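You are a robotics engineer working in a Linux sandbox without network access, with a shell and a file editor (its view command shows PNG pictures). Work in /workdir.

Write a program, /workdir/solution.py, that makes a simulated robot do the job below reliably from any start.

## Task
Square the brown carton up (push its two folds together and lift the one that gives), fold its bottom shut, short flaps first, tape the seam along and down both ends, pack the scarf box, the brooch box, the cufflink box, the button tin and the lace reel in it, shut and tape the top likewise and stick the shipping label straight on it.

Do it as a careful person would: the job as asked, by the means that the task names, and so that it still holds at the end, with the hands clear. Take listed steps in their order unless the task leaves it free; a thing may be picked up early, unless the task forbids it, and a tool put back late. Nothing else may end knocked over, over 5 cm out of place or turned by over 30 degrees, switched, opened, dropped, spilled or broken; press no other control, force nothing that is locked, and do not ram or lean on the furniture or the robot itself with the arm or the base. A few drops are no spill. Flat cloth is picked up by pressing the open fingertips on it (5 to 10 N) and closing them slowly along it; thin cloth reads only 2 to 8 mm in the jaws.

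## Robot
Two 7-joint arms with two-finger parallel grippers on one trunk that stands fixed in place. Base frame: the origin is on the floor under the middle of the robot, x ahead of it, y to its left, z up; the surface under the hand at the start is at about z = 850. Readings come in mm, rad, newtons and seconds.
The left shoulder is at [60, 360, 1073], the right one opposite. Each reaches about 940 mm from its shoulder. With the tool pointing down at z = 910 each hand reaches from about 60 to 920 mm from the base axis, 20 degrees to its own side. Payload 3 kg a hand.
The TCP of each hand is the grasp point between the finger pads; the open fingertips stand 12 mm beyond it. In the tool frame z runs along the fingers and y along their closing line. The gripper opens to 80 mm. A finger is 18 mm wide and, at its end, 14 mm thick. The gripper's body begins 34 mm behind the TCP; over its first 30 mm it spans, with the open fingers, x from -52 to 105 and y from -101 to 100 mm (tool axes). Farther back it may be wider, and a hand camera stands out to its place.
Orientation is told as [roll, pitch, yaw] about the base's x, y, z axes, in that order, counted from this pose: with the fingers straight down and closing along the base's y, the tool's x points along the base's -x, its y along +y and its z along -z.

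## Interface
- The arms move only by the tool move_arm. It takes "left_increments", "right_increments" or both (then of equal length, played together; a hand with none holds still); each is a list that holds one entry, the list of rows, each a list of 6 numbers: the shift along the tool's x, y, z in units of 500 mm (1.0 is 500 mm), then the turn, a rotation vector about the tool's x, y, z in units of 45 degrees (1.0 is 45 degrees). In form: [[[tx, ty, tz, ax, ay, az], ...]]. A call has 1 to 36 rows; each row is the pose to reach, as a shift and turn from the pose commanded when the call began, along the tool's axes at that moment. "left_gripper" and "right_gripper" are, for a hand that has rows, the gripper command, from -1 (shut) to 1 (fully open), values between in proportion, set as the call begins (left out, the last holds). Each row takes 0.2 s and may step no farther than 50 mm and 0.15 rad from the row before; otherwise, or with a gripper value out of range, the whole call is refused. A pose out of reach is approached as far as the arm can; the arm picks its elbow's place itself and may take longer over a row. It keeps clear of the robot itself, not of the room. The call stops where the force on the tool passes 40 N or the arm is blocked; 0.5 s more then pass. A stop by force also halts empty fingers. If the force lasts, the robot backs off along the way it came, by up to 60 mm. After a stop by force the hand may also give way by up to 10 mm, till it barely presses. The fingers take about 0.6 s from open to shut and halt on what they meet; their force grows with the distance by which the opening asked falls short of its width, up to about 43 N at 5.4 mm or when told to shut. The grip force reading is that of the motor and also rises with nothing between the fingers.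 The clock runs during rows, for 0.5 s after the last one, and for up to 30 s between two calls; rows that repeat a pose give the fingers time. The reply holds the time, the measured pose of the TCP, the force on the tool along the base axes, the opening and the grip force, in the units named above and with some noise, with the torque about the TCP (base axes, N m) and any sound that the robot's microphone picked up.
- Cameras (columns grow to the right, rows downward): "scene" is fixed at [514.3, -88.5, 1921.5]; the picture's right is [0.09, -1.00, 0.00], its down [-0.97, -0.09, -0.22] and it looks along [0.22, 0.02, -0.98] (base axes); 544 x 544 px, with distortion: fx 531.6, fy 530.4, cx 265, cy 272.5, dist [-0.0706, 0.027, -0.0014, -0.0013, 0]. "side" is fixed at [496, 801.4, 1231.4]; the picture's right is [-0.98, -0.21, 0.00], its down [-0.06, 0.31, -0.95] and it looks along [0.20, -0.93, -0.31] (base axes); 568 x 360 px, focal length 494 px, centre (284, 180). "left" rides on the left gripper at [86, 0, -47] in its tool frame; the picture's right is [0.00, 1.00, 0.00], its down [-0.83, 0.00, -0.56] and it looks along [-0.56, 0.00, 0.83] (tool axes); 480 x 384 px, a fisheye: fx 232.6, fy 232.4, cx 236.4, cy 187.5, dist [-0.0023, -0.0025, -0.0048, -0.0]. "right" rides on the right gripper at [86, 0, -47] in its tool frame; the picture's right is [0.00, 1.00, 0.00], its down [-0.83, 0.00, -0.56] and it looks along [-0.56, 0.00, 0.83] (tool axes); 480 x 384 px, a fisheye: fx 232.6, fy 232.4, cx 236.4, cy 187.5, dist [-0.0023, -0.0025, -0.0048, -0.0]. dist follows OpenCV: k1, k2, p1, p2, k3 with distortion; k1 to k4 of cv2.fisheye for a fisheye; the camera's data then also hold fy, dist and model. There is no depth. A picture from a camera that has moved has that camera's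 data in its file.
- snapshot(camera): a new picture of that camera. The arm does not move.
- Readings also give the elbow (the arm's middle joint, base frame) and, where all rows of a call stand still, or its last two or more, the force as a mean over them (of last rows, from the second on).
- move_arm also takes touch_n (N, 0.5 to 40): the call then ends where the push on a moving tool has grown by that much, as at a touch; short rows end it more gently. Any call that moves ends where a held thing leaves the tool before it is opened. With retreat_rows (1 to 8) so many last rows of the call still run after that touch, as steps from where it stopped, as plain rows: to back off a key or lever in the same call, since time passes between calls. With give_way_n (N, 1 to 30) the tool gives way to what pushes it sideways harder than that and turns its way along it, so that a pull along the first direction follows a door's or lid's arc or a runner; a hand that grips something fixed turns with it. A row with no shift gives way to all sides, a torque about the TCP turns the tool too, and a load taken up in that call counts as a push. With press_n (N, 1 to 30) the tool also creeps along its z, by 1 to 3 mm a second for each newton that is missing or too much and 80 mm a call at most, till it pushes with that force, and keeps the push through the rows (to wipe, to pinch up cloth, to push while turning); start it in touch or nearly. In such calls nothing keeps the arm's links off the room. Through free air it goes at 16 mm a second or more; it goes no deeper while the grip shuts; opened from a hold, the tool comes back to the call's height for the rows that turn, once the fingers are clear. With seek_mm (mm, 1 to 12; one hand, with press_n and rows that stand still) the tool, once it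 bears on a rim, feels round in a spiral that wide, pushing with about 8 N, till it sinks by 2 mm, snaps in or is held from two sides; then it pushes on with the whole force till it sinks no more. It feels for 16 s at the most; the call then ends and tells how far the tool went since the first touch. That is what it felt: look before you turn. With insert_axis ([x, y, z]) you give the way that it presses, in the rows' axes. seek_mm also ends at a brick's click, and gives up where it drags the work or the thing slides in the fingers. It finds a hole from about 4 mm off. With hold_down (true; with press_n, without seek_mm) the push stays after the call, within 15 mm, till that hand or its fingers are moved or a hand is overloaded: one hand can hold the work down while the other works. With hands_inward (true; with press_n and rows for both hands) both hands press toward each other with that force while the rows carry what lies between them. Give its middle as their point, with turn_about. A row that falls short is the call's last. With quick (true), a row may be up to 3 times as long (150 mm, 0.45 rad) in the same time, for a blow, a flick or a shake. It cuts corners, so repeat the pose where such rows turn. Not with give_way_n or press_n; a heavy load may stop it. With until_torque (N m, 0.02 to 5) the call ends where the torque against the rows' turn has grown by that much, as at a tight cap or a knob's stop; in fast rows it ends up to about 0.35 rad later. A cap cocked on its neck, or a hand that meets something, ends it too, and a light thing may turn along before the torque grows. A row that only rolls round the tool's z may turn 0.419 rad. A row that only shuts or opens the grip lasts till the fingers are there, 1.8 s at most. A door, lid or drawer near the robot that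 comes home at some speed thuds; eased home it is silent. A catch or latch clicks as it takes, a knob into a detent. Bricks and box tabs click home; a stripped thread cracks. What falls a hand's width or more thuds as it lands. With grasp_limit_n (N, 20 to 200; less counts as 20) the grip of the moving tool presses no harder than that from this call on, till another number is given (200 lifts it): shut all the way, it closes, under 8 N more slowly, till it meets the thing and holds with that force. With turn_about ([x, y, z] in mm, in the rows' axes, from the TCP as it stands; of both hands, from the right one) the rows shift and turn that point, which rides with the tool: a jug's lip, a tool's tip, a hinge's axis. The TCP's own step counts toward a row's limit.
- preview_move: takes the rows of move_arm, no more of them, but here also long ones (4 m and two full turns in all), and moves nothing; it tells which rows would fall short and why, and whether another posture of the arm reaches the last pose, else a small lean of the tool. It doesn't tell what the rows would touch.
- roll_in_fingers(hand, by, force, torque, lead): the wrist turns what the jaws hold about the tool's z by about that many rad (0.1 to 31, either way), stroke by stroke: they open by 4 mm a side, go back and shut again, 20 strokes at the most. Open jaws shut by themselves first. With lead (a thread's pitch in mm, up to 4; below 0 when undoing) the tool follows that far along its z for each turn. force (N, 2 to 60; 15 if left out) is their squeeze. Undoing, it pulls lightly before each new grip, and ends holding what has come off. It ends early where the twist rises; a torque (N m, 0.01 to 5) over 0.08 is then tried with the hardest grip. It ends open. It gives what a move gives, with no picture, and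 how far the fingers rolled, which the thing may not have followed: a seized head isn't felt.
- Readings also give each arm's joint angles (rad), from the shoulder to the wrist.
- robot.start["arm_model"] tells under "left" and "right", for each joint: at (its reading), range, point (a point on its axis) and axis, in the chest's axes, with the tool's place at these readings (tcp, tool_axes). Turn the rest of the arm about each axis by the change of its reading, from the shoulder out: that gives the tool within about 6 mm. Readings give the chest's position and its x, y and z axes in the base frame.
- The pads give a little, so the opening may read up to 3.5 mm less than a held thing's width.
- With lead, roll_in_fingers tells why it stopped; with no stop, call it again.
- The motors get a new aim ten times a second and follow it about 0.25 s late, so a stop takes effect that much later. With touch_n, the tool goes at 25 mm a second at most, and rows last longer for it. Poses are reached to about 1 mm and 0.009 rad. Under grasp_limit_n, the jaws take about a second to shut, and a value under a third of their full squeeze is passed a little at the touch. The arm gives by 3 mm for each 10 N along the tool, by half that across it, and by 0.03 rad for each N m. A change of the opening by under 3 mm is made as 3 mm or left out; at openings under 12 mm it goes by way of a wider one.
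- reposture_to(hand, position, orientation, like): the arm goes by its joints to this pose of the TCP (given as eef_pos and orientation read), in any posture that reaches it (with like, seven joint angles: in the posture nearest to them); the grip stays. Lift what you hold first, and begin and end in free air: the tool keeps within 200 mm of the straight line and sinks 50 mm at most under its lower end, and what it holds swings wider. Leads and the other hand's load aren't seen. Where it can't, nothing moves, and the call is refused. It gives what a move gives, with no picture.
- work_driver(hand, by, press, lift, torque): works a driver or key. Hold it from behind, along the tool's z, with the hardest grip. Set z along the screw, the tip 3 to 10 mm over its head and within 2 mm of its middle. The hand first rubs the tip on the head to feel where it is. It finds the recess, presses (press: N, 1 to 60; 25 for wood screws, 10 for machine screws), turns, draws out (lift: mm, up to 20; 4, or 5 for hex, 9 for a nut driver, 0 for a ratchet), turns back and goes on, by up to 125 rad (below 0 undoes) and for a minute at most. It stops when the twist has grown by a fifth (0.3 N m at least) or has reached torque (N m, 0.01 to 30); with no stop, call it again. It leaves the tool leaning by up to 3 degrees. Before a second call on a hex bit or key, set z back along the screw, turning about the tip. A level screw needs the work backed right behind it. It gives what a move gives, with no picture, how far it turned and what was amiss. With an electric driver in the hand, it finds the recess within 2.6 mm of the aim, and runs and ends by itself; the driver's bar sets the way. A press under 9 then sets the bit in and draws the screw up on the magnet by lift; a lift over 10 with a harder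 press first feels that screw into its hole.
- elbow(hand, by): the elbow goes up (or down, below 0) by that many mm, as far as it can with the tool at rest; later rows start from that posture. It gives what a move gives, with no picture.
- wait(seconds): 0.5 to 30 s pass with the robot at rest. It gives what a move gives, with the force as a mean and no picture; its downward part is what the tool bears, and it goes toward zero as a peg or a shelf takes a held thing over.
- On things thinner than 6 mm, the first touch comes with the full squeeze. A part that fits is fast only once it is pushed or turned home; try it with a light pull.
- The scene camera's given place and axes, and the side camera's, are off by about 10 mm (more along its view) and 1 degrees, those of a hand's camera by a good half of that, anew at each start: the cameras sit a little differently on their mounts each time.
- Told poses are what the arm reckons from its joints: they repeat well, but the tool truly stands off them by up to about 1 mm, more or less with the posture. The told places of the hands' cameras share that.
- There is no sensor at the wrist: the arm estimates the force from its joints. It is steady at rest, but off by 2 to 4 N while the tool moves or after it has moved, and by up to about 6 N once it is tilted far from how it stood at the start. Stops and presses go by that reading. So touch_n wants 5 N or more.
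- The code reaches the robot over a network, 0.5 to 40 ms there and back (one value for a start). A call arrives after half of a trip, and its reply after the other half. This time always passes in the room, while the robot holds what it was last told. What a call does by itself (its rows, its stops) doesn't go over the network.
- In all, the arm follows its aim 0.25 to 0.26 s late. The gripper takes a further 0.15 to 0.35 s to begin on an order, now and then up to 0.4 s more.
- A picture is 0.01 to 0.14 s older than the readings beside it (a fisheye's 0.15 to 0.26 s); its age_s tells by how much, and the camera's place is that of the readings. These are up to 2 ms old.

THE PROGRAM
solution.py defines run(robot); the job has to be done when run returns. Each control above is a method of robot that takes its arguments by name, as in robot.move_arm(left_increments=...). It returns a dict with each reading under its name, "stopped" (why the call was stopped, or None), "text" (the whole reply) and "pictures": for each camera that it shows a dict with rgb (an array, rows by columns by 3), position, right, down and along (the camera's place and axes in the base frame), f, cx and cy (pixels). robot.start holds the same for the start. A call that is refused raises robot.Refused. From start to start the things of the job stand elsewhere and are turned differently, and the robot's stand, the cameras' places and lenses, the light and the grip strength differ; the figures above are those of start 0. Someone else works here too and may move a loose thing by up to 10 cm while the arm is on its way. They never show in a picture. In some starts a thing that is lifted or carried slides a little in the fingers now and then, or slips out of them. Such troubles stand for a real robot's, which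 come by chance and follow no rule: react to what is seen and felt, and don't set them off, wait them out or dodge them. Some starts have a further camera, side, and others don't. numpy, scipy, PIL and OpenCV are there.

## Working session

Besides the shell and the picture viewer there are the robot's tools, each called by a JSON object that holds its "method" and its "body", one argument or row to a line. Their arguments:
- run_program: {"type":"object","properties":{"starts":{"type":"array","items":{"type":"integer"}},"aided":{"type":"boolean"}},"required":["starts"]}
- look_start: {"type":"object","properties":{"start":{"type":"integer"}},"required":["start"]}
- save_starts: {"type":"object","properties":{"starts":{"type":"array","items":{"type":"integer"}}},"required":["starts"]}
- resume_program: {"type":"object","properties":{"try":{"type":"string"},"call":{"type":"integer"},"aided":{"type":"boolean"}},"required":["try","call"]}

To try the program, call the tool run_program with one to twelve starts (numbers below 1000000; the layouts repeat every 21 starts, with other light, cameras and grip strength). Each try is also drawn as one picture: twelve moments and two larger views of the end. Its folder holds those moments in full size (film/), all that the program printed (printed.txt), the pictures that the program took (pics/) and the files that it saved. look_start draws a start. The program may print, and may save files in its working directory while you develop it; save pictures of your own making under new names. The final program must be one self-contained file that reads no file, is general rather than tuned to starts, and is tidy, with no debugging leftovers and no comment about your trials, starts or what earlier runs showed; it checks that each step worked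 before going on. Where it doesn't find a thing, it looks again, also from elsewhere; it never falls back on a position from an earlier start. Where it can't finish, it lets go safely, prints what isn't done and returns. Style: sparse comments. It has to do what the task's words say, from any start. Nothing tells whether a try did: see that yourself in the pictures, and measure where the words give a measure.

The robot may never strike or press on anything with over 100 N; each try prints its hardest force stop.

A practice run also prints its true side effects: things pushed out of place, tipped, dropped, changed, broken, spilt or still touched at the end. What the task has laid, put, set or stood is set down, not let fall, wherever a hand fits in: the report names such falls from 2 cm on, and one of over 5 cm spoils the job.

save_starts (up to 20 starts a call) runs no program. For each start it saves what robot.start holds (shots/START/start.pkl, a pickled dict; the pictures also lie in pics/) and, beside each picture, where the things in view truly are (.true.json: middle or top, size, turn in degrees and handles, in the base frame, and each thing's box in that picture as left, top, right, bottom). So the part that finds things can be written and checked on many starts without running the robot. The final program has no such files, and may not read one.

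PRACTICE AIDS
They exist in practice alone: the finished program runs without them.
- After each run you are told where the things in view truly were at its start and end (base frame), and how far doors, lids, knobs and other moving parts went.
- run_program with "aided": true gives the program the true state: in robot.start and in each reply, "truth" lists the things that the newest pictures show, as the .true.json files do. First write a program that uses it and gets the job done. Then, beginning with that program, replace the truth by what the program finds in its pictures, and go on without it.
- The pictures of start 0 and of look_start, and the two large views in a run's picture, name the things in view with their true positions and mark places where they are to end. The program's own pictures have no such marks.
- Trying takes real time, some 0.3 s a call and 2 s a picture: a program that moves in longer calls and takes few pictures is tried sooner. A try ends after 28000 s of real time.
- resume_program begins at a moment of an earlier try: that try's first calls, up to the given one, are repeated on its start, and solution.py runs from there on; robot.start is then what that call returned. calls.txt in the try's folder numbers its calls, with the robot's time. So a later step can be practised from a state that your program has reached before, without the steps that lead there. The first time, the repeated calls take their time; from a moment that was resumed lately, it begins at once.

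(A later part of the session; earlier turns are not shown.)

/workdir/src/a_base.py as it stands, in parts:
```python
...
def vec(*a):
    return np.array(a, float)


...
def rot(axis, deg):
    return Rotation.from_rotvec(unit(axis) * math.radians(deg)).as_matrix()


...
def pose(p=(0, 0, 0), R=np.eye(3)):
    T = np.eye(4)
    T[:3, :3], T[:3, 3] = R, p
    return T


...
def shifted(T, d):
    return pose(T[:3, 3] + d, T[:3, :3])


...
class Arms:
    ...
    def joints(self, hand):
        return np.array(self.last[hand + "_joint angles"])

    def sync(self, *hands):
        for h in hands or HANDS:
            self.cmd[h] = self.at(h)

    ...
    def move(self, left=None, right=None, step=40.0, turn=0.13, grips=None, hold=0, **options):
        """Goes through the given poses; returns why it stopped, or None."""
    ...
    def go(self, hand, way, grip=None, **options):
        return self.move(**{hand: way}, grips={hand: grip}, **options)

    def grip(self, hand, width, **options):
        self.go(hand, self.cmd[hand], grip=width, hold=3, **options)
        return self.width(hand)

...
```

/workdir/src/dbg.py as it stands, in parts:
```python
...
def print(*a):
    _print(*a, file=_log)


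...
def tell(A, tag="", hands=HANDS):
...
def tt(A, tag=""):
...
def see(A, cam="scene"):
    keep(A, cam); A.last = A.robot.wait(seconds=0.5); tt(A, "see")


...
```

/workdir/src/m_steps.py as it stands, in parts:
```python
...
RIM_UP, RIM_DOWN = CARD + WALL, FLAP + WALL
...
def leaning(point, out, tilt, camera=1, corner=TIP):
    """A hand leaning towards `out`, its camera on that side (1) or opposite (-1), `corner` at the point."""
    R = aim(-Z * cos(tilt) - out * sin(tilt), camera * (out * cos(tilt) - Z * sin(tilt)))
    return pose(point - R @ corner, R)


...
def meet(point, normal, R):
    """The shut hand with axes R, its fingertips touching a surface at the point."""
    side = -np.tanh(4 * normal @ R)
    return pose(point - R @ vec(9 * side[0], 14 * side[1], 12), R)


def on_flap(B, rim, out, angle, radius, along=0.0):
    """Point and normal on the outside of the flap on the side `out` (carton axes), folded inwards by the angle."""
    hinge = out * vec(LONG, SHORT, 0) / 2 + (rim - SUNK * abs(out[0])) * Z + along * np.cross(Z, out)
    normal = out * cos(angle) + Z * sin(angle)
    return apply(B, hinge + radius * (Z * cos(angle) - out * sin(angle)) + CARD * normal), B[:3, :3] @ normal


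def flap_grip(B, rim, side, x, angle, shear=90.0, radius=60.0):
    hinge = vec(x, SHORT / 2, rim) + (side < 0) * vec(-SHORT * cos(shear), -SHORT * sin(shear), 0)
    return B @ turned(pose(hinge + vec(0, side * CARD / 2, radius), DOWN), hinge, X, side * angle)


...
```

View /workdir/v/a.png

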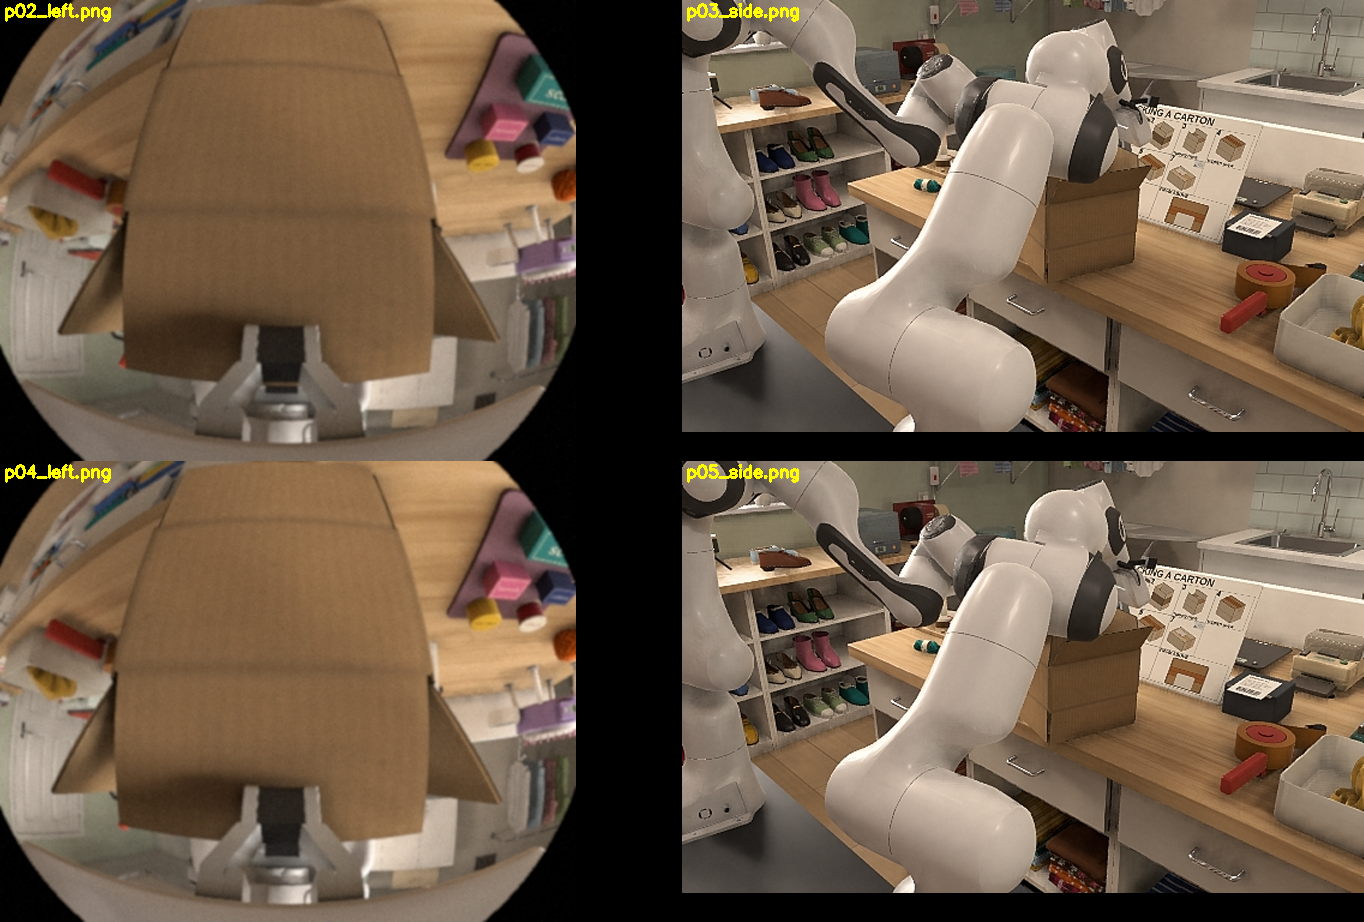

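```bash
cd /workdir && cat src/a_base.py && cat src/b_kin.py && cat src/c_cam.py
```

```text
import math

import cv2
import numpy as np
from scipy.optimize import least_squares
from scipy.spatial.transform import Rotation, Slerp

X, Y, Z = np.eye(3)
DOWN = np.diag([-1.0, 1.0, -1.0])
HANDS = ("left", "right")


class Failed(Exception):
    pass


def vec(*a):
    return np.array(a, float)


def unit(v):
    return np.asarray(v, float) / np.linalg.norm(v)


def rot(axis, deg):
    return Rotation.from_rotvec(unit(axis) * math.radians(deg)).as_matrix()


def rotvec(R):
    return Rotation.from_matrix(R).as_rotvec()


def wrap(deg, period=360.0):
    return (deg + period / 2) % period - period / 2


def pose(p=(0, 0, 0), R=np.eye(3)):
    T = np.eye(4)
    T[:3, :3], T[:3, 3] = R, p
    return T


def inv(T):
    return pose(-T[:3, :3].T @ T[:3, 3], T[:3, :3].T)


def apply(T, pts):
    return np.asarray(pts, float) @ T[:3, :3].T + T[:3, 3]


def shifted(T, d):
    return pose(T[:3, 3] + d, T[:3, :3])


def aim(z, x):
    """Tool axes with the fingers along z and the camera side towards x."""
    z = unit(z)
    x = unit(x - np.dot(x, z) * z)
    return np.column_stack([x, np.cross(z, x), z])


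def turned(T, point, axis, deg):
    R = rot(axis, deg)
    return pose(point - R @ point, R) @ T


def blend(A, B, t):
    R = A[:3, :3] @ Rotation.from_rotvec(t * rotvec(A[:3, :3].T @ B[:3, :3])).as_matrix()
    return pose(A[:3, 3] + t * (B[:3, 3] - A[:3, 3]), R)


def gap(A, B):
    return np.linalg.norm(A[:3, 3] - B[:3, 3]), np.linalg.norm(rotvec(A[:3, :3].T @ B[:3, :3]))


class Arms:
    """Moves both hands through poses given in the base frame."""

    def __init__(self, robot):
        self.robot = robot
        self.last = robot.start
        self.cmd = {h: self.at(h) for h in HANDS}
        self.chain = {h: Chain(robot.start, h) for h in HANDS}

    def at(self, hand):
        R = Rotation.from_euler("xyz", self.last[hand + "_orientation"]).as_matrix()
        return pose(self.last[hand + "_eef_pos"], R @ DOWN)

    def force(self, hand):
        return np.array(self.last[hand + "_force"])

    def width(self, hand):
        return self.last[hand + "_grip_width"]

    def joints(self, hand):
        return np.array(self.last[hand + "_joint angles"])

    def sync(self, *hands):
        for h in hands or HANDS:
            self.cmd[h] = self.at(h)

    def play(self, rows, grips=None, **options):
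        args = dict(options)
        for h, poses in rows.items():
            back = inv(self.cmd[h])
            steps = [back @ T for T in poses]
            args[h + "_increments"] = [[[*map(float, S[:3, 3] / 500), *map(float, rotvec(S[:3, :3]) / (math.pi / 4))]
                                        for S in steps]]
            if grips and grips.get(h) is not None:
                args[h + "_gripper"] = float(np.clip(grips[h] / 40 - 1, -1, 1))
        self.last = self.robot.move_arm(**args)
        short = [h for h in rows if h + " hand out of reach" in self.last["text"]]
        for h, poses in rows.items():
            self.cmd[h] = self.at(h) if self.last["stopped"] or h in short else poses[-1]
        if short:
            raise Failed(next(line for line in self.last["text"].split("\n") if "out of reach" in line))
        return self.last["stopped"]

    def move(self, left=None, right=None, step=40.0, turn=0.13, grips=None, hold=0, **options):
        """Goes through the given poses; returns why it stopped, or None."""
        ways = {h: [w] if isinstance(w, np.ndarray) else list(w)
                for h, w in zip(HANDS, (left, right)) if w is not None}
        count = max(map(len, ways.values()))
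        ways = {h: [self.cmd[h]] + w + w[-1:] * (count - len(w)) for h, w in ways.items()}
        rows = {h: [] for h in ways}
        for i in range(count):
            gaps = [gap(w[i], w[i + 1]) for w in ways.values()]
            n = max(1, *(math.ceil(max(d / step, a / turn) - 1e-6) for d, a in gaps))
            for h, w in ways.items():
                rows[h] += [blend(w[i], w[i + 1], (k + 1) / n) for k in range(n)]
        rows = {h: r + r[-1:] * hold for h, r in rows.items()}
        total = len(next(iter(rows.values())))
        for i in range(0, total, 36):
            stop = self.play({h: r[i:i + 36] for h, r in rows.items()}, grips if i == 0 else None, **options)
            if stop:
                return stop
        return None

    def go(self, hand, way, grip=None, **options):
        return self.move(**{hand: way}, grips={hand: grip}, **options)

    def grip(self, hand, width, **options):
        self.go(hand, self.cmd[hand], grip=width, hold=3, **options)
        return self.width(hand)

    def reposture(self, hand, T, like=None):
        angles = Rotation.from_matrix(T[:3, :3] @ DOWN).as_euler("xyz")
        args = {} if like is None else {"like": [float(q) for q in like]}
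        self.last = self.robot.reposture_to(hand=hand, position=T[:3, 3].tolist(), orientation=angles.tolist(), **args)
        self.sync(hand)

    def ready(self, hand, T):
        """Rises clear of the table and takes the pose with the elbow out."""
        if self.cmd[hand][2, 3] < 1150:
            here = self.cmd[hand][:3, 3]
            back = min(0, 620 - here[0])
            self.go(hand, [shifted(self.cmd[hand], vec(back * k, 0, (1160 - here[2]) * h)) for k, h in ((0.3, 0.6), (1, 1))])
        self.reposture(hand, T, self.chain[hand].elbow_out(T))

    def look(self, camera):
        return self.robot.snapshot(camera=camera)["pictures"][camera]


class Chain:
    """Kinematics of one arm in the base frame."""

    def __init__(self, start, hand):
        model = start["arm_model"][hand]
        chest = pose(start["chest position"], np.array(start["chest axes"]).T)
        self.zero = np.array(model["at"])
        self.low, self.high = np.array(model["range"]).T
        self.low[3] = max(self.low[3], 0.47)
        self.points = apply(chest, model["point"])
        self.axes = np.array([chest[:3, :3] @ unit(a) for a in model["axis"]])
        axes = Rotation.from_matrix(np.array(model["tool_axes"]).T).as_matrix()
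        self.tool = chest @ pose(model["tcp"], axes)

    def forward(self, q):
        T, points, axes = np.eye(4), [], []
        for p, a, angle in zip(self.points, self.axes, q - self.zero):
            points.append(apply(T, p))
            axes.append(T[:3, :3] @ a)
            R = cv2.Rodrigues(a * angle)[0]
            T = T @ pose(p - R @ p, R)
        return T @ self.tool, np.array(points), np.array(axes)

    def solve(self, goal, q, margin=0.05, rounds=60, held=()):
        """Joint angles near q for a pose, and how far (mm) they miss it."""
        q = np.array(q, float)
        low, high = self.low + margin, self.high - margin
        for _ in range(rounds):
            T, points, axes = self.forward(q)
            error = np.r_[goal[:3, 3] - T[:3, 3], 300 * cv2.Rodrigues(goal[:3, :3] @ T[:3, :3].T)[0].ravel()]
            miss = np.linalg.norm(error)
            if miss < 0.3:
                break
            J = np.vstack([np.cross(axes, T[:3, 3] - points).T, 300 * axes.T])
            J[:, list(held)] = 0
            for _ in range(2):
                dq = J.T @ np.linalg.solve(J @ J.T + 100 * np.eye(6), error)
                J[:, ((q <= low) & (dq < 0)) | ((q >= high) & (dq > 0))] = 0
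            q = np.clip(q + dq * min(1, 0.3 / (np.abs(dq).max() + 1e-9)), low, high)
        return q, miss

    def elbow_out(self, goal):
        tries = [self.solve(goal, (0, 0.3, 0.3, 1.8, 0, 1.2, roll), held=[0]) for roll in (-0.8, -2.8, 1.2)]
        return min(tries, key=lambda t: round(t[1] / 5))[0]


def camera_axes(pic):
    return Rotation.from_matrix(np.column_stack([pic["right"], pic["down"], pic["along"]])).as_matrix()


def project(pic, pts):
    """Pixels of base-frame points."""
    c = (np.asarray(pts, float) - pic["position"]) @ camera_axes(pic)
    x, y, z = c[..., 0], c[..., 1], c[..., 2]
    k = pic.get("dist", np.zeros(5))
    if pic.get("model") == "fisheye":
        r = np.hypot(x, y) + 1e-9
        t = np.minimum(np.arctan2(r, z), 1.45)
        s = t * (1 + k[0] * t**2 + k[1] * t**4 + k[2] * t**6 + k[3] * t**8) / r
        u, v = x * s, y * s
    else:
        z = np.maximum(z, 1)
        x, y = np.clip(x / z, -1.2, 1.2), np.clip(y / z, -1.2, 1.2)
        r = x * x + y * y
        s = 1 + k[0] * r + k[1] * r**2 + k[4] * r**3
        u = x * s + 2 * k[2] * x * y + k[3] * (r + 2 * x * x)
        v = y * s + k[2] * (r + 2 * y * y) + 2 * k[3] * x * y
    return np.stack([pic["cx"] + pic["f"] * u, pic["cy"] + pic.get("fy", pic["f"]) * v], -1)


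def rays(pic, px):
    """Unit base-frame directions through pixels."""
    px = np.asarray(px, float)
    K = np.array([[pic["f"], 0, pic["cx"]], [0, pic.get("fy", pic["f"]), pic["cy"]], [0, 0, 1]])
    k = np.asarray(pic.get("dist", np.zeros(5)), float)
    undo = cv2.fisheye.undistortPoints if pic.get("model") == "fisheye" else cv2.undistortPoints
    n = undo(px.reshape(-1, 1, 2), K, k).reshape(-1, 2)
    d = np.column_stack([n, np.ones(len(n))]) @ camera_axes(pic).T
    return (d / np.linalg.norm(d, axis=1, keepdims=True)).reshape(*px.shape[:-1], 3)


def on_level(pic, px, z):
    d = rays(pic, px)
    return pic["position"] + d * ((z - pic["position"][2]) / d[..., 2:])


def sample(pic, pts, image=None):
    px = project(pic, pts).astype(np.float32)
    return cv2.remap(pic["rgb"] if image is None else image, px[..., 0], px[..., 1], cv2.INTER_LINEAR)


def plan_view(pic, T, xs, ys, image=None):
    """The picture laid onto the plane z = 0 of the frame T; rows follow ys, columns xs."""
    gx, gy = np.meshgrid(xs, ys)
    return sample(pic, apply(T, np.stack([gx, gy, 0 * gx], -1)), image)
```

```bash
cd /workdir && cat src/m_steps.py && cat src/dbg.py && cat exp/e12.py && cat exp/e8.py && cat exp/e4.py && cat build.sh last.sh dev.py; ls runs exp
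```

```text
# The carton, in mm. Its creases lie at the inner faces of the card.
LONG, SHORT, CARD, FLAP = 220.0, 150.0, 3.5, 75.0
WALL, SUNK = 101.4, 4.1
RIM_UP, RIM_DOWN = CARD + WALL, FLAP + WALL
TIP = vec(0, 0, 12)


def sin(deg):
    return math.sin(math.radians(deg))


def cos(deg):
    return math.cos(math.radians(deg))


def leaning(point, out, tilt, camera=1, corner=TIP):
    """A hand leaning towards `out`, its camera on that side (1) or opposite (-1), `corner` at the point."""
    R = aim(-Z * cos(tilt) - out * sin(tilt), camera * (out * cos(tilt) - Z * sin(tilt)))
    return pose(point - R @ corner, R)


def slide_flat(A, now, goal):
    hand = pose(vec(100, 0, 22), aim(-Z, -Y))
    A.go("right", shifted(now @ hand, 40 * Z), grip=80)
    A.go("right", shifted(now @ hand, 12 * Z))
    A.go("right", shifted(now @ hand, -10 * Z), step=4, touch_n=6)
    hand[2, 3] += A.at("right")[2, 3] - (now @ hand)[2, 3] - 3
    A.go("right", [now @ hand, goal @ hand], step=8, turn=0.03, hold=1)
    A.go("right", shifted(goal @ hand, 60 * Z))


def square_up(A, F):
    o, u = F[:3, 3], F[:3, 0]

    def left(s, h):
        return leaning(o + s * u + h * Z, -u, 7, 1, vec(-9, 0, 12))

    def right(s, h, tilt=20):
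        return leaning(o + s * u + h * Z, u, tilt, -1, vec(9, 0, 12))

    A.move(left(-122, 70), right(272, 70), grips={"left": 0, "right": 0})
    A.move(left(-118, 3.3), right(268, 8.2), step=10, hold=1)
    A.move(left(-106, 3.3), right(248, 8.2), step=2, hold=2)
    tell(A, "in")
    A.go("right", [right(98 + 150 * cos(a) + a / 5, 3 + 150 * sin(a)) for a in (6, 12, 20)], step=3)
    tell(A, "20"); tt(A)
    angles = (30, 45, 60, 75, 90, 106)
    lefts = [left(-110 - max(0, 36 - 59 * cos(a) / sin(a)), 12 if a > 70 else 4) for a in angles]
    rights = [right(110 + 146 * cos(a), CARD + 146 * sin(a), min(40, a)) for a in angles]
    A.move(lefts, rights, step=6, turn=0.06, hold=4)
    tell(A, "top"); tt(A)
    A.move(lefts[:1:-1], rights[:1:-1], step=8)
    A.move([left(-115, 12), left(-135, 40), left(-150, 200)], [right(215, 140, 40), right(250, 170, 40), right(280, 240)], step=15)


def stand_up(A, F, shear, B):
    """Takes the lying tube by its upper bottom flap and stands it with that flap on the left."""
    u, v = F[:3, 0], F[:3, 1]
    hinge = apply(F, vec(SHORT * cos(shear), -WALL / 2, 1.5 * CARD + SHORT * sin(shear)))
    T = pose(hinge - 60 * v, aim(v, -u))
    A.go("left", shifted(A.cmd["left"], vec(-120, 0, 100)), grip=76)
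    A.reposture("left", shifted(T, 220 * Z - 70 * v), like=[1.6, 0.7, -0.7, 1.9, -1.8, 0.9, 1.1])
    tell(A, "reposture", ["left"]); print(A.joints("left"))
    A.go("left", [shifted(T, -70 * v), T], step=25, hold=1)
    A.grip("left", 0)
    tell(A, "grip", ["left"]); tt(A); print(A.joints("left"))
    end = B @ pose(vec(0, (SHORT + CARD) / 2, RIM_DOWN + 60), DOWN)
    yaw = math.degrees(rotvec(end[:3, :3] @ (rot(-u, 90) @ T[:3, :3]).T)[2])
    way = [shifted(T, 60 * Z), shifted(T, 120 * Z)]
    for t in np.linspace(0, 1, 9)[1:]:
        R = rot(Z, yaw * t**1.5) @ rot(-u, 90 * min(1, 1.3 * t)) @ T[:3, :3]
        p = T[:3, 3] + t * (end - T)[:3, 3]
        way.append(pose(vec(p[0], p[1], B[2, 3] + np.interp(t, (0, 0.25, 0.7, 1), (270, 330, 310, 265))), R))
    A.go("left", way + [shifted(end, 15 * Z)], step=25, turn=0.11)
    tell(A, "turned", ["left"]); tt(A); print(A.joints("left"))
    A.go("left", end, step=6, hold=1)
    tell(A, "down", ["left"]); tt(A)


def meet(point, normal, R):
    """The shut hand with axes R, its fingertips touching a surface at the point."""
    side = -np.tanh(4 * normal @ R)
    return pose(point - R @ vec(9 * side[0], 14 * side[1], 12), R)


def on_flap(B, rim, out, angle, radius, along=0.0):
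    """Point and normal on the outside of the flap on the side `out` (carton axes), folded inwards by the angle."""
    hinge = out * vec(LONG, SHORT, 0) / 2 + (rim - SUNK * abs(out[0])) * Z + along * np.cross(Z, out)
    normal = out * cos(angle) + Z * sin(angle)
    return apply(B, hinge + radius * (Z * cos(angle) - out * sin(angle)) + CARD * normal), B[:3, :3] @ normal


def flap_grip(B, rim, side, x, angle, shear=90.0, radius=60.0):
    hinge = vec(x, SHORT / 2, rim) + (side < 0) * vec(-SHORT * cos(shear), -SHORT * sin(shear), 0)
    return B @ turned(pose(hinge + vec(0, side * CARD / 2, radius), DOWN), hinge, X, side * angle)


def splay(A, B, rim, xs):
    def both(angle, radius=60.0):
        return [flap_grip(B, rim, side, x, angle, radius=radius) for side, x in zip((1, -1), xs)]

    A.move(*zip(*[both(a) for a in (-30, -45, -58, -68)]), turn=0.08, hold=3)
    tell(A, "splayed"); tt(A)
    A.move(*zip(*[both(a) for a in (-52, -36)]), turn=0.08)
    A.move(*both(-36), grips={"left": 40, "right": 40}, hold=3)
    A.move(*both(-36, 120), step=15)
    tell(A, "let go"); tt(A)


def take_flaps(A, B, rim, xs, shear=90.0):
    grips = [flap_grip(B, rim, side, x, 0, shear) for side, x in zip((1, -1), xs)]
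    for hand, side, T in zip(HANDS, (1, -1), grips):
        A.ready(hand, pose(vec(*(T[:2, 3] + side * 70 * B[:2, 1] - 30 * B[:2, 0]), 1170), T[:3, :3]))
    A.move(*[shifted(T, 45 * Z) for T in grips], grips={"left": 60, "right": 76})
    A.move(*grips, step=15, hold=1)
    A.move(*grips, grips={"left": 0, "right": 0}, hold=3)
    tell(A, "both"); tt(A); print(A.joints("left"), A.joints("right"))


def set_square(A, B, goal):
    x = -45
    A.grip("left", 50)
    A.go("left", shifted(A.cmd["left"], 50 * Z))
    take_flaps(A, B, RIM_DOWN, (0, x), 54)
    plan = [(-15, 54), (-30, 54)] + [(-30, a) for a in (65, 80, 95, 110, 125, 138)]
    A.move(*zip(*[(flap_grip(B, RIM_DOWN, 1, 0, f), flap_grip(B, RIM_DOWN, -1, x, f, a)) for f, a in plan]), step=12, turn=0.08, hold=3)
    tell(A, "sheared"); tt(A)
    A.go("right", [flap_grip(B, RIM_DOWN, -1, x, -30, a) for a in (125, 110, 100, 90)], step=12)
    tell(A, "square"); tt(A)
    frames = [shifted(B, 6 * Z), shifted(blend(B, goal, 0.5), 6 * Z), shifted(goal, 6 * Z), goal]
    A.move(*[[flap_grip(T, RIM_DOWN, side, x, -30) for T in frames] for side, x in ((1, 0), (-1, x))], step=15, turn=0.08)
    tell(A, "turned"); tt(A)
    splay(A, goal, RIM_DOWN, (0, x))


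def fold_short(A, B, rim):
    ahead = B[:3, 0]
    near, far = leaning(0, -ahead, 40)[:3, :3], leaning(0, -ahead, 22, -1)[:3, :3]

    def both(angle, radius, lift=0):
        return [shifted(meet(*on_flap(B, rim, out, angle, radius), R), lift * Z) for out, R in ((-X, near), (X, far))]

    left, right = both(-28, 62, 50)
    A.ready("right", shifted(right, -110 * B[:3, 1] - 70 * ahead + (1170 - right[2, 3]) * Z))
    A.ready("left", shifted(left, 90 * B[:3, 1] + (1170 - left[2, 3]) * Z))
    A.move(left, right, grips={"left": 0, "right": 0})
    tell(A, "above"); print(A.joints("left"), A.joints("right"))
    A.move(*both(-28, 62), step=15)
    for a, r in ((0, 58), (20, 55), (45, 48), (70, 42), (95, 38), (120, 36)):
        A.move(*both(a, r), step=5, hold=2); tell(A, a); tt(A)
    A.move(*zip(both(90, 38), both(60, 42), both(45, 50, 40)), step=8, hold=1)
    tell(A, "off"); tt(A)


import pickle, time
np.set_printoptions(precision=1, suppress=True, linewidth=200)
_n = [0]
_log = open("log.txt", "w", buffering=1)
_print = print


def print(*a):
    _print(*a, file=_log)


def cam_pose(target, dist, az, el, roll=0):
    d = vec(math.cos(math.radians(el))*math.cos(math.radians(az)), math.cos(math.radians(el))*math.sin(math.radians(az)), -math.sin(math.radians(el)))
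    c = target - d*dist
    h = vec(math.cos(math.radians(az)), math.sin(math.radians(az)), 0)
    side = rot(d, roll) @ np.cross(Z, h)
    z = rot(side, 34.1) @ d
    R = aim(z, rot(side, 90) @ z)
    return pose(c - R @ vec(86, 0, -47), R)


def keep(A, camera, name=None):
    r = A.robot.snapshot(camera=camera)
    pic = r["pictures"][camera]
    _n[0] += 1
    name = f"p{_n[0]:02d}_{name or camera}"
    A.truth = r.get("truth")
    pickle.dump({"pic": pic, "truth": r.get("truth"), "state": {k: v for k, v in A.last.items() if k != "pictures"}}, open(name + ".pkl", "wb"))
    cv2.imwrite(name + ".png", pic["rgb"][:, :, ::-1])
    return pic


def truth(A):
    return {t["name"].replace("brown carton", "c").replace("bottom", "b").replace("top", "t").replace(" flap", ""): t for t in (A.last.get("truth") or [])}


def tell(A, tag="", hands=HANDS):
    s = f"[{tag}] t={A.last['clock']:.1f}" + (f" STOP={A.last['stopped'][11:70]}" if A.last['stopped'] else "")
    for h in hands:
        d = A.at(h)[:3, 3] - A.cmd[h][:3, 3]
        s += f" | {h[0]} {A.at(h)[:3, 3].round().astype(int)} e{np.linalg.norm(d):.1f}/{gap(A.at(h), A.cmd[h])[1]:.2f} F{A.force(h)} w{A.width(h):.1f}"
    for line in A.last["text"].split("\n"):
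        if not line.startswith(("stops so far", "clock", "left_", "right_", "chest", "right joints", "left joints", "stopped")): s += " // " + line
    print(s)


def gun_truth(A):
    for t in A.last.get("truth") or []:
        if "tape" in t["name"]: print("    ", t["name"], *[t.get(k) for k in ("centre", "yaw", "tilt", "foot_top_z", "handles")])


def true_front(A):
    """Front wall frame (u, v, w) and shear angle."""
    T = truth(A)
    W = [v["now"] if "back" not in k else 180 - v["now"] for k, v in T.items() if k.endswith("wall") and "now" in v]
    a = W[0] if W else 90.0
    e = vec(math.cos(math.radians(a)), 0, math.sin(math.radians(a))); n = vec(e[2], 0, -e[0]); h = vec(0, 0, 1.75)
    M, P = [], []
    def add(k, f, m):
        if k in T and f in T[k]: M.append(m); P.append(T[k][f])
    add("c", "centre", vec(0, 0, 0)); add("c inside", "top", vec(0, -44, 76.75))
    add("c right wall", "pivot", 110*X + h); add("c back wall", "pivot", 110*X + h + 150*e); add("c left wall", "pivot", -110*X + h + 150*e)
    for s, k in ((1, "t"), (-1, "b")):
        add("c front " + k, "pivot", s*50.7*Y); add("c back " + k, "pivot", s*50.7*Y + 2*h + 150*e)
        add("c right " + k, "pivot", s*46.6*Y + 110*X + h + 75*e + 1.75*n); add("c left " + k, "pivot", s*46.6*Y - 110*X + h + 75*e - 1.75*n)
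    if len(M) < 3: return None, a
    M, P = np.array(M), np.array(P, float)
    R = Rotation.align_vectors(P - P.mean(0), M - M.mean(0))[0].as_matrix()
    return pose(P.mean(0) - R @ M.mean(0), R), a


def true_box(A):
    F, a = true_front(A)
    if F is None: return None
    return pose(apply(F, vec(75*math.cos(math.radians(a)), 0, 1.75 + 75*math.sin(math.radians(a)))), F[:3, :3] @ np.column_stack([X, -Z, Y]))


def tt(A, tag=""):
    T = truth(A); B = true_box(A)
    s = f"      {tag} wall={true_front(A)[1]:.0f}"
    for e in "bt":
        s += f" {e}[" + " ".join(f"{n[0].upper()}{T[f'c {n} {e}']['now']:.0f}" if f"c {n} {e}" in T else "-" for n in ("left", "right", "front", "back")) + "]"
    if B is not None: s += f" at {B[:3,3]} yaw {math.degrees(math.atan2(B[1,0],B[0,0])):.1f} v{(B[:3,2]*100).round().astype(int)}"
    print(s)


def see(A, cam="scene"):
    keep(A, cam); A.last = A.robot.wait(seconds=0.5); tt(A, "see")


def box(A):
    T = true_box(A)
    yaw = wrap(math.degrees(math.atan2(T[1, 0], T[0, 0])), 180)
    return pose(vec(*T[:2, 3], 850), rot(Z, yaw))


def flat(A):
    F0 = true_front(A)[0]
    return pose(vec(*F0[:2, 3], 850), rot(Z, math.degrees(math.atan2(F0[1, 0], F0[0, 0]))))


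def run(robot):
    if "arm_model" not in robot.start:
        robot.start["arm_model"] = MODEL
    A = Arms(robot)
    try:
        main(A)
    except (Failed, robot.Refused) as e:
        import traceback
        print("FAILED", [f"{f.name}:{f.lineno}" for f in traceback.extract_tb(e.__traceback__)][1:-1], str(e)[:400])
        tell(A, "fail"); print(A.joints("left"), A.joints("right"))
        see(A)


def main(A):
    see(A)
    B, rim = box(A), RIM_DOWN
    ahead = B[:3, 0]
    near, far = leaning(0, -ahead, 40)[:3, :3], leaning(0, -ahead, 22, -1)[:3, :3]

    def both(angle, radius, lift=0):
        return [shifted(meet(*on_flap(B, rim, out, angle, radius), R), lift * Z) for out, R in ((-X, near), (X, far))]
    A.move(*both(-28, 62), step=15)
    for a in (-6, 0, 3, 6, 9, 12):
        A.move(*both(a, 58), step=5, hold=1); tell(A, a); tt(A)
        if a in (3, 9): keep(A, "left"); see(A, "side")
    A.last = A.robot.wait(seconds=3); tt(A)


def main(A):
    see(A)
    edge = 585
    B = pose(vec(edge + 115, -40, 850), rot(Z, -20))
    B0 = pose(vec(edge + 115, -40, 850), rot(Z, 15))
    stand_up(A, flat(A), true_front(A)[1], B0); see(A)
    set_square(A, B0, B); see(A)
    fold_short(A, box(A), RIM_DOWN); see(A)


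def gunpose(p, al, d):
    a = math.radians(al); ex = -d*math.cos(a)-Z*math.sin(a); ey = -d*math.sin(a)+Z*math.cos(a)
    R = np.column_stack([ex, ey, np.cross(ex, ey)]); return pose(p-R@vec(142, -47, 0), R)


def run(robot):
    A = Arms(robot)
    G0 = pose(vec(788, -426, 879), rot(Z, -3))
    grip = pose(vec(-48, -16, -1), DOWN)
    def gun(tag):
        tell(A, tag, ["right"]); print("     torque", A.last["right_torque"]); gun_truth(A)
    A.move(cam_pose(vec(740, -80, 880), 270, -80, 25), shifted(G0 @ grip, 100*Z), grips={"right": 45, "left": 80})
    keep(A, "side")
    A.go("right", shifted(G0 @ grip, 22*Z), step=15, hold=2); gun("at")
    A.grip("right", 0)
    G1 = shifted(G0, vec(-20, 70, 0))
    A.go("right", shifted(G1 @ grip, 24*Z), step=10, hold=2); gun("dragged")
    A.grip("right", 45)
    A.go("right", G1 @ grip, step=4, hold=2); gun("deep")
    A.grip("right", 0); gun("gripped")
    A.go("right", shifted(G1 @ grip, 30*Z), step=5, hold=3); gun("lift")
    A.go("right", shifted(G1 @ grip, 200*Z), step=20, hold=3); gun("lift")
    d = -X
    P = lambda x, z, al: gunpose(vec(x, -80, z), al, d) @ grip
    A.go("right", P(790, 930, 60), step=25, turn=0.1, hold=3); gun("over")
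    keep(A, "left")
    A.go("right", P(790, 885, 60), step=15, hold=3); gun("over")
    A.go("right", P(790, 855, 60), step=3, touch_n=6); gun("touch")
    keep(A, "left")
    z = apply(A.at("right") @ inv(grip), vec(142, -47, 0))[2]; print("roller z", z)
    for x in (770, 740, 700):
        A.go("right", P(x, z - 4, 60), step=5, hold=3); gun("drag")
    keep(A, "left")
    A.go("right", P(660, z + 40, 60), step=5, hold=3); gun("up")
    keep(A, "left"); keep(A, "scene")
#!/bin/bash
cd /workdir; cat src/[a-z]_*.py src/dbg.py src/z_model.txt "$@" > solution.py; python3 -m py_compile solution.py
#!/bin/bash
cd /workdir; R=$(ls -d runs/*/ | tail -1); echo $R; cut -c1-${1:-220} $R/log.txt; grep -A12 Traceback $R/printed.txt
import glob,pickle,json,sys
for _f in sorted(glob.glob('/workdir/src/[a-z]_*.py')): exec(compile(open(_f).read(),_f,'exec'))
np.set_printoptions(precision=2, suppress=True, linewidth=200)
def start(i): return pickle.load(open(f'/workdir/shots/{i}/start.pkl','rb'))
def true(i):
    T={}
    for f in glob.glob(f'/workdir/shots/{i}/pics/*.true.json'):
        for t in json.load(open(f))['things']: T[t['name']]=t
    return T
S0=start(0)
CH={h:Chain(S0,h) for h in HANDS}
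def load(f): return pickle.load(open(f,'rb'))
def iks(h,T,n=30,seed=0):
    rng=np.random.default_rng(seed);c=CH[h];out=[]
    for k in range(n):
        q0=c.zero if k==0 else rng.uniform(c.low,c.high)
        q,e=c.solve(T,q0,rounds=100)
        if e<1: out.append(q)
    return out
def pk(f): return load(f)['pic']
def tri(obs):
    A=np.zeros((3,3));b=np.zeros(3);L=[]
    for pic,px in obs:
        d=rays(pic,np.array(px,float));M=np.eye(3)-np.outer(d,d);A+=M;b+=M@pic['position'];L.append((M,pic['position']))
    p=np.linalg.solve(A,b)
    return p,[round(float(np.linalg.norm(M@(p-c))),1) for M,c in L]
def gridded(pic,T,xs,ys,k=4,step=10):
    X_=np.arange(xs[0],xs[1],1/k);Y_=np.arange(ys[1],ys[0],-1/k)
    im=plan_view(pic,T,X_,Y_)[:,:,::-1].copy()
    ov=im.copy()
    for x in range(int(np.ceil(xs[0]/step)*step),xs[1],step):
        c=int((x-xs[0])*k);cv2.line(ov,(c,0),(c,im.shape[0]),(255,255,0),1)
    for y in range(int(np.ceil(ys[0]/step)*step),ys[1],step):
        c=int((ys[1]-y)*k);cv2.line(ov,(0,c),(im.shape[1],c),(255,255,0),1)
    im=cv2.addWeighted(im,.75,ov,.25,0)
    for x in range(int(np.ceil(xs[0]/step/2)*step*2),xs[1],step*2): cv2.putText(im,str(x),(int((x-xs[0])*k)-12,im.shape[0]-4),0,.4,(0,255,255),1)
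    for y in range(int(np.ceil(ys[0]/step/2)*step*2),ys[1],step*2): cv2.putText(im,str(y),(0,int((ys[1]-y)*k)+4),0,.4,(0,255,255),1)
    return im
from mont import mont
for _c in CH.values(): _c.low[3]=0.47
def track(h,path,q,margin=0.05):
    out=[];worst=0
    for T in path:
        q,e=CH[h].solve(T,q,margin);out.append(q);worst=max(worst,e)
    return np.array(out),worst
def dense(way,step=25,turn=0.15):
    out=[way[0]]
    for a,b in zip(way,way[1:]):
        d,t=gap(a,b);n=max(1,int(max(d/step,t/turn))+1);out+=[blend(a,b,(k+1)/n) for k in range(n)]
    return out
def elbow(h,q): return CH[h].forward(q)[1][3]
def families(h,way,n=40,zmin=1200):
    P=dense(way);res=[]
    for q in iks(h,P[0],n):
        Q,w=track(h,P,q)
        ez=min(elbow(h,x)[2] for x in Q[::4])
        if ez<zmin: continue
        m=np.minimum(Q-CH[h].low,CH[h].high-Q).min(0)
        res.append((w>1,-m.min(),w,Q[0],Q[-1],m.argmin()+1,elbow(h,Q[0])))
    res.sort(key=lambda r:r[:2])
    for r in res[:4]: print(h,'miss %.0f margin %.2f j%d'%(r[2],-r[1],r[5]),r[3],r[4],r[6].round())
def best(h,way,n=12,zmin=1050,q0=None):
    P=dense(way);res=[]
    for q in (iks(h,P[0],n) if q0 is None else [np.array(q0,float)]):
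        Q,w=track(h,P,q)
        ez=min(elbow(h,x)[2] for x in Q[::4])
        if ez<zmin and q0 is None: continue
        m=np.minimum(Q-CH[h].low,CH[h].high-Q).min(0)
        res.append((w>1,-m.min(),w,Q[0],Q[-1],m.argmin()+1,np.abs(np.diff(Q,axis=0)).max()))
    res.sort(key=lambda r:r[:2])
    if not res: return 'none'
    r=res[0];return 'miss %3.0f margin %.2f j%d maxdq %.2f '%(r[2],-r[1],r[5],r[6])+str(r[3].round(1))+str(r[4].round(1))
exp:
e1.py
e10.py
e11.py
e12.py
e2.py
e3.py
e4.py
e5.py
e6.py
e7.py
e8.py
e9.py

runs:
003_start0
004_start0
005_start2
006_start2
007_start2
008_start2
009_start2
010_start2
011_start2
012_start2
013_start2
014_start2
015_start2
016_start2
017_start2
018_start2
019_start2
020_start2
021_start2
022_start2
023_start2
024_start2
025_start2
026_start2
027_start2
```

```bash
cd /workdir && cat > exp/e13.py <<'EOF'


def main(A):
    B, rim = pose(vec(700, -40, 850), rot(Z, -20)), RIM_DOWN
    A.cmd["left"] = flap_grip(B, rim, 1, 0, -68); A.cmd["right"] = flap_grip(B, rim, -1, -45, -68)
    A.sync()
    R = lambda a, r=60: flap_grip(B, rim, -1, -45, a, radius=r)
    A.move(flap_grip(B, rim, 1, 0, -55), R(-55), turn=0.08)
    now = -55
    for a, back in ((0, -12), (28, 10), (-20, -5)):
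        A.go("right", [R(t) for t in np.linspace(now, a, 6)], turn=0.08, hold=3); tell(A, a, ["right"]); print(A.last["right_torque"]); tt(A)
        A.grip("right", 80); tt(A, "open")
        A.go("right", R(back), turn=0.08, hold=2); tt(A, "back")
        A.grip("right", 0); now = back
    A.go("right", [R(t) for t in np.linspace(now, -68, 6)], turn=0.08, hold=3); tt(A)
    A.go("right", [R(-52), R(-36)], turn=0.08); A.grip("right", 40); A.go("right", R(-36, 130), step=15); tt(A, "off")
    ahead = B[:3, 0]
    near = leaning(0, -ahead, 15)[:3, :3]
    P = lambda a, r, lift=0: shifted(meet(*on_flap(B, rim, -X, a, r, -15), near), lift * Z)
    A.go("right", [shifted(P(-28, 62, 70), -120 * B[:3, 1]), P(-28, 62, 70)], grip=0); tell(A, "above"); print(A.joints("right"))
    A.go("right", P(-28, 62), step=15)
    for a, r in ((0, 60), (20, 58), (45, 52), (70, 44), (95, 38), (120, 34), (135, 32), (145, 30), (155, 30)):
        A.go("right", P(a, r), step=4, hold=2); tell(A, a); tt(A)
    see(A, "side")
    A.go("right", [P(120, 34), P(90, 38), P(60, 42, 20)], step=8, hold=2); tt(A, "off")
    see(A)
EOF
./build.sh exp/e13.py; sed -n 36,46p runs/026_start2/calls.txt | cut -c1-150
```

```text
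36 78.2 s move_arm
37 85.3 s move_arm
38 88.4 s move_arm
39 90.9 s move_arm
40 94.2 s move_arm
41 96.3 s move_arm
42 98.0 s move_arm
43 99.4 s move_arm
44 99.4 s snapshot
45 100.4 s wait
46 101.3 s move_arm
```

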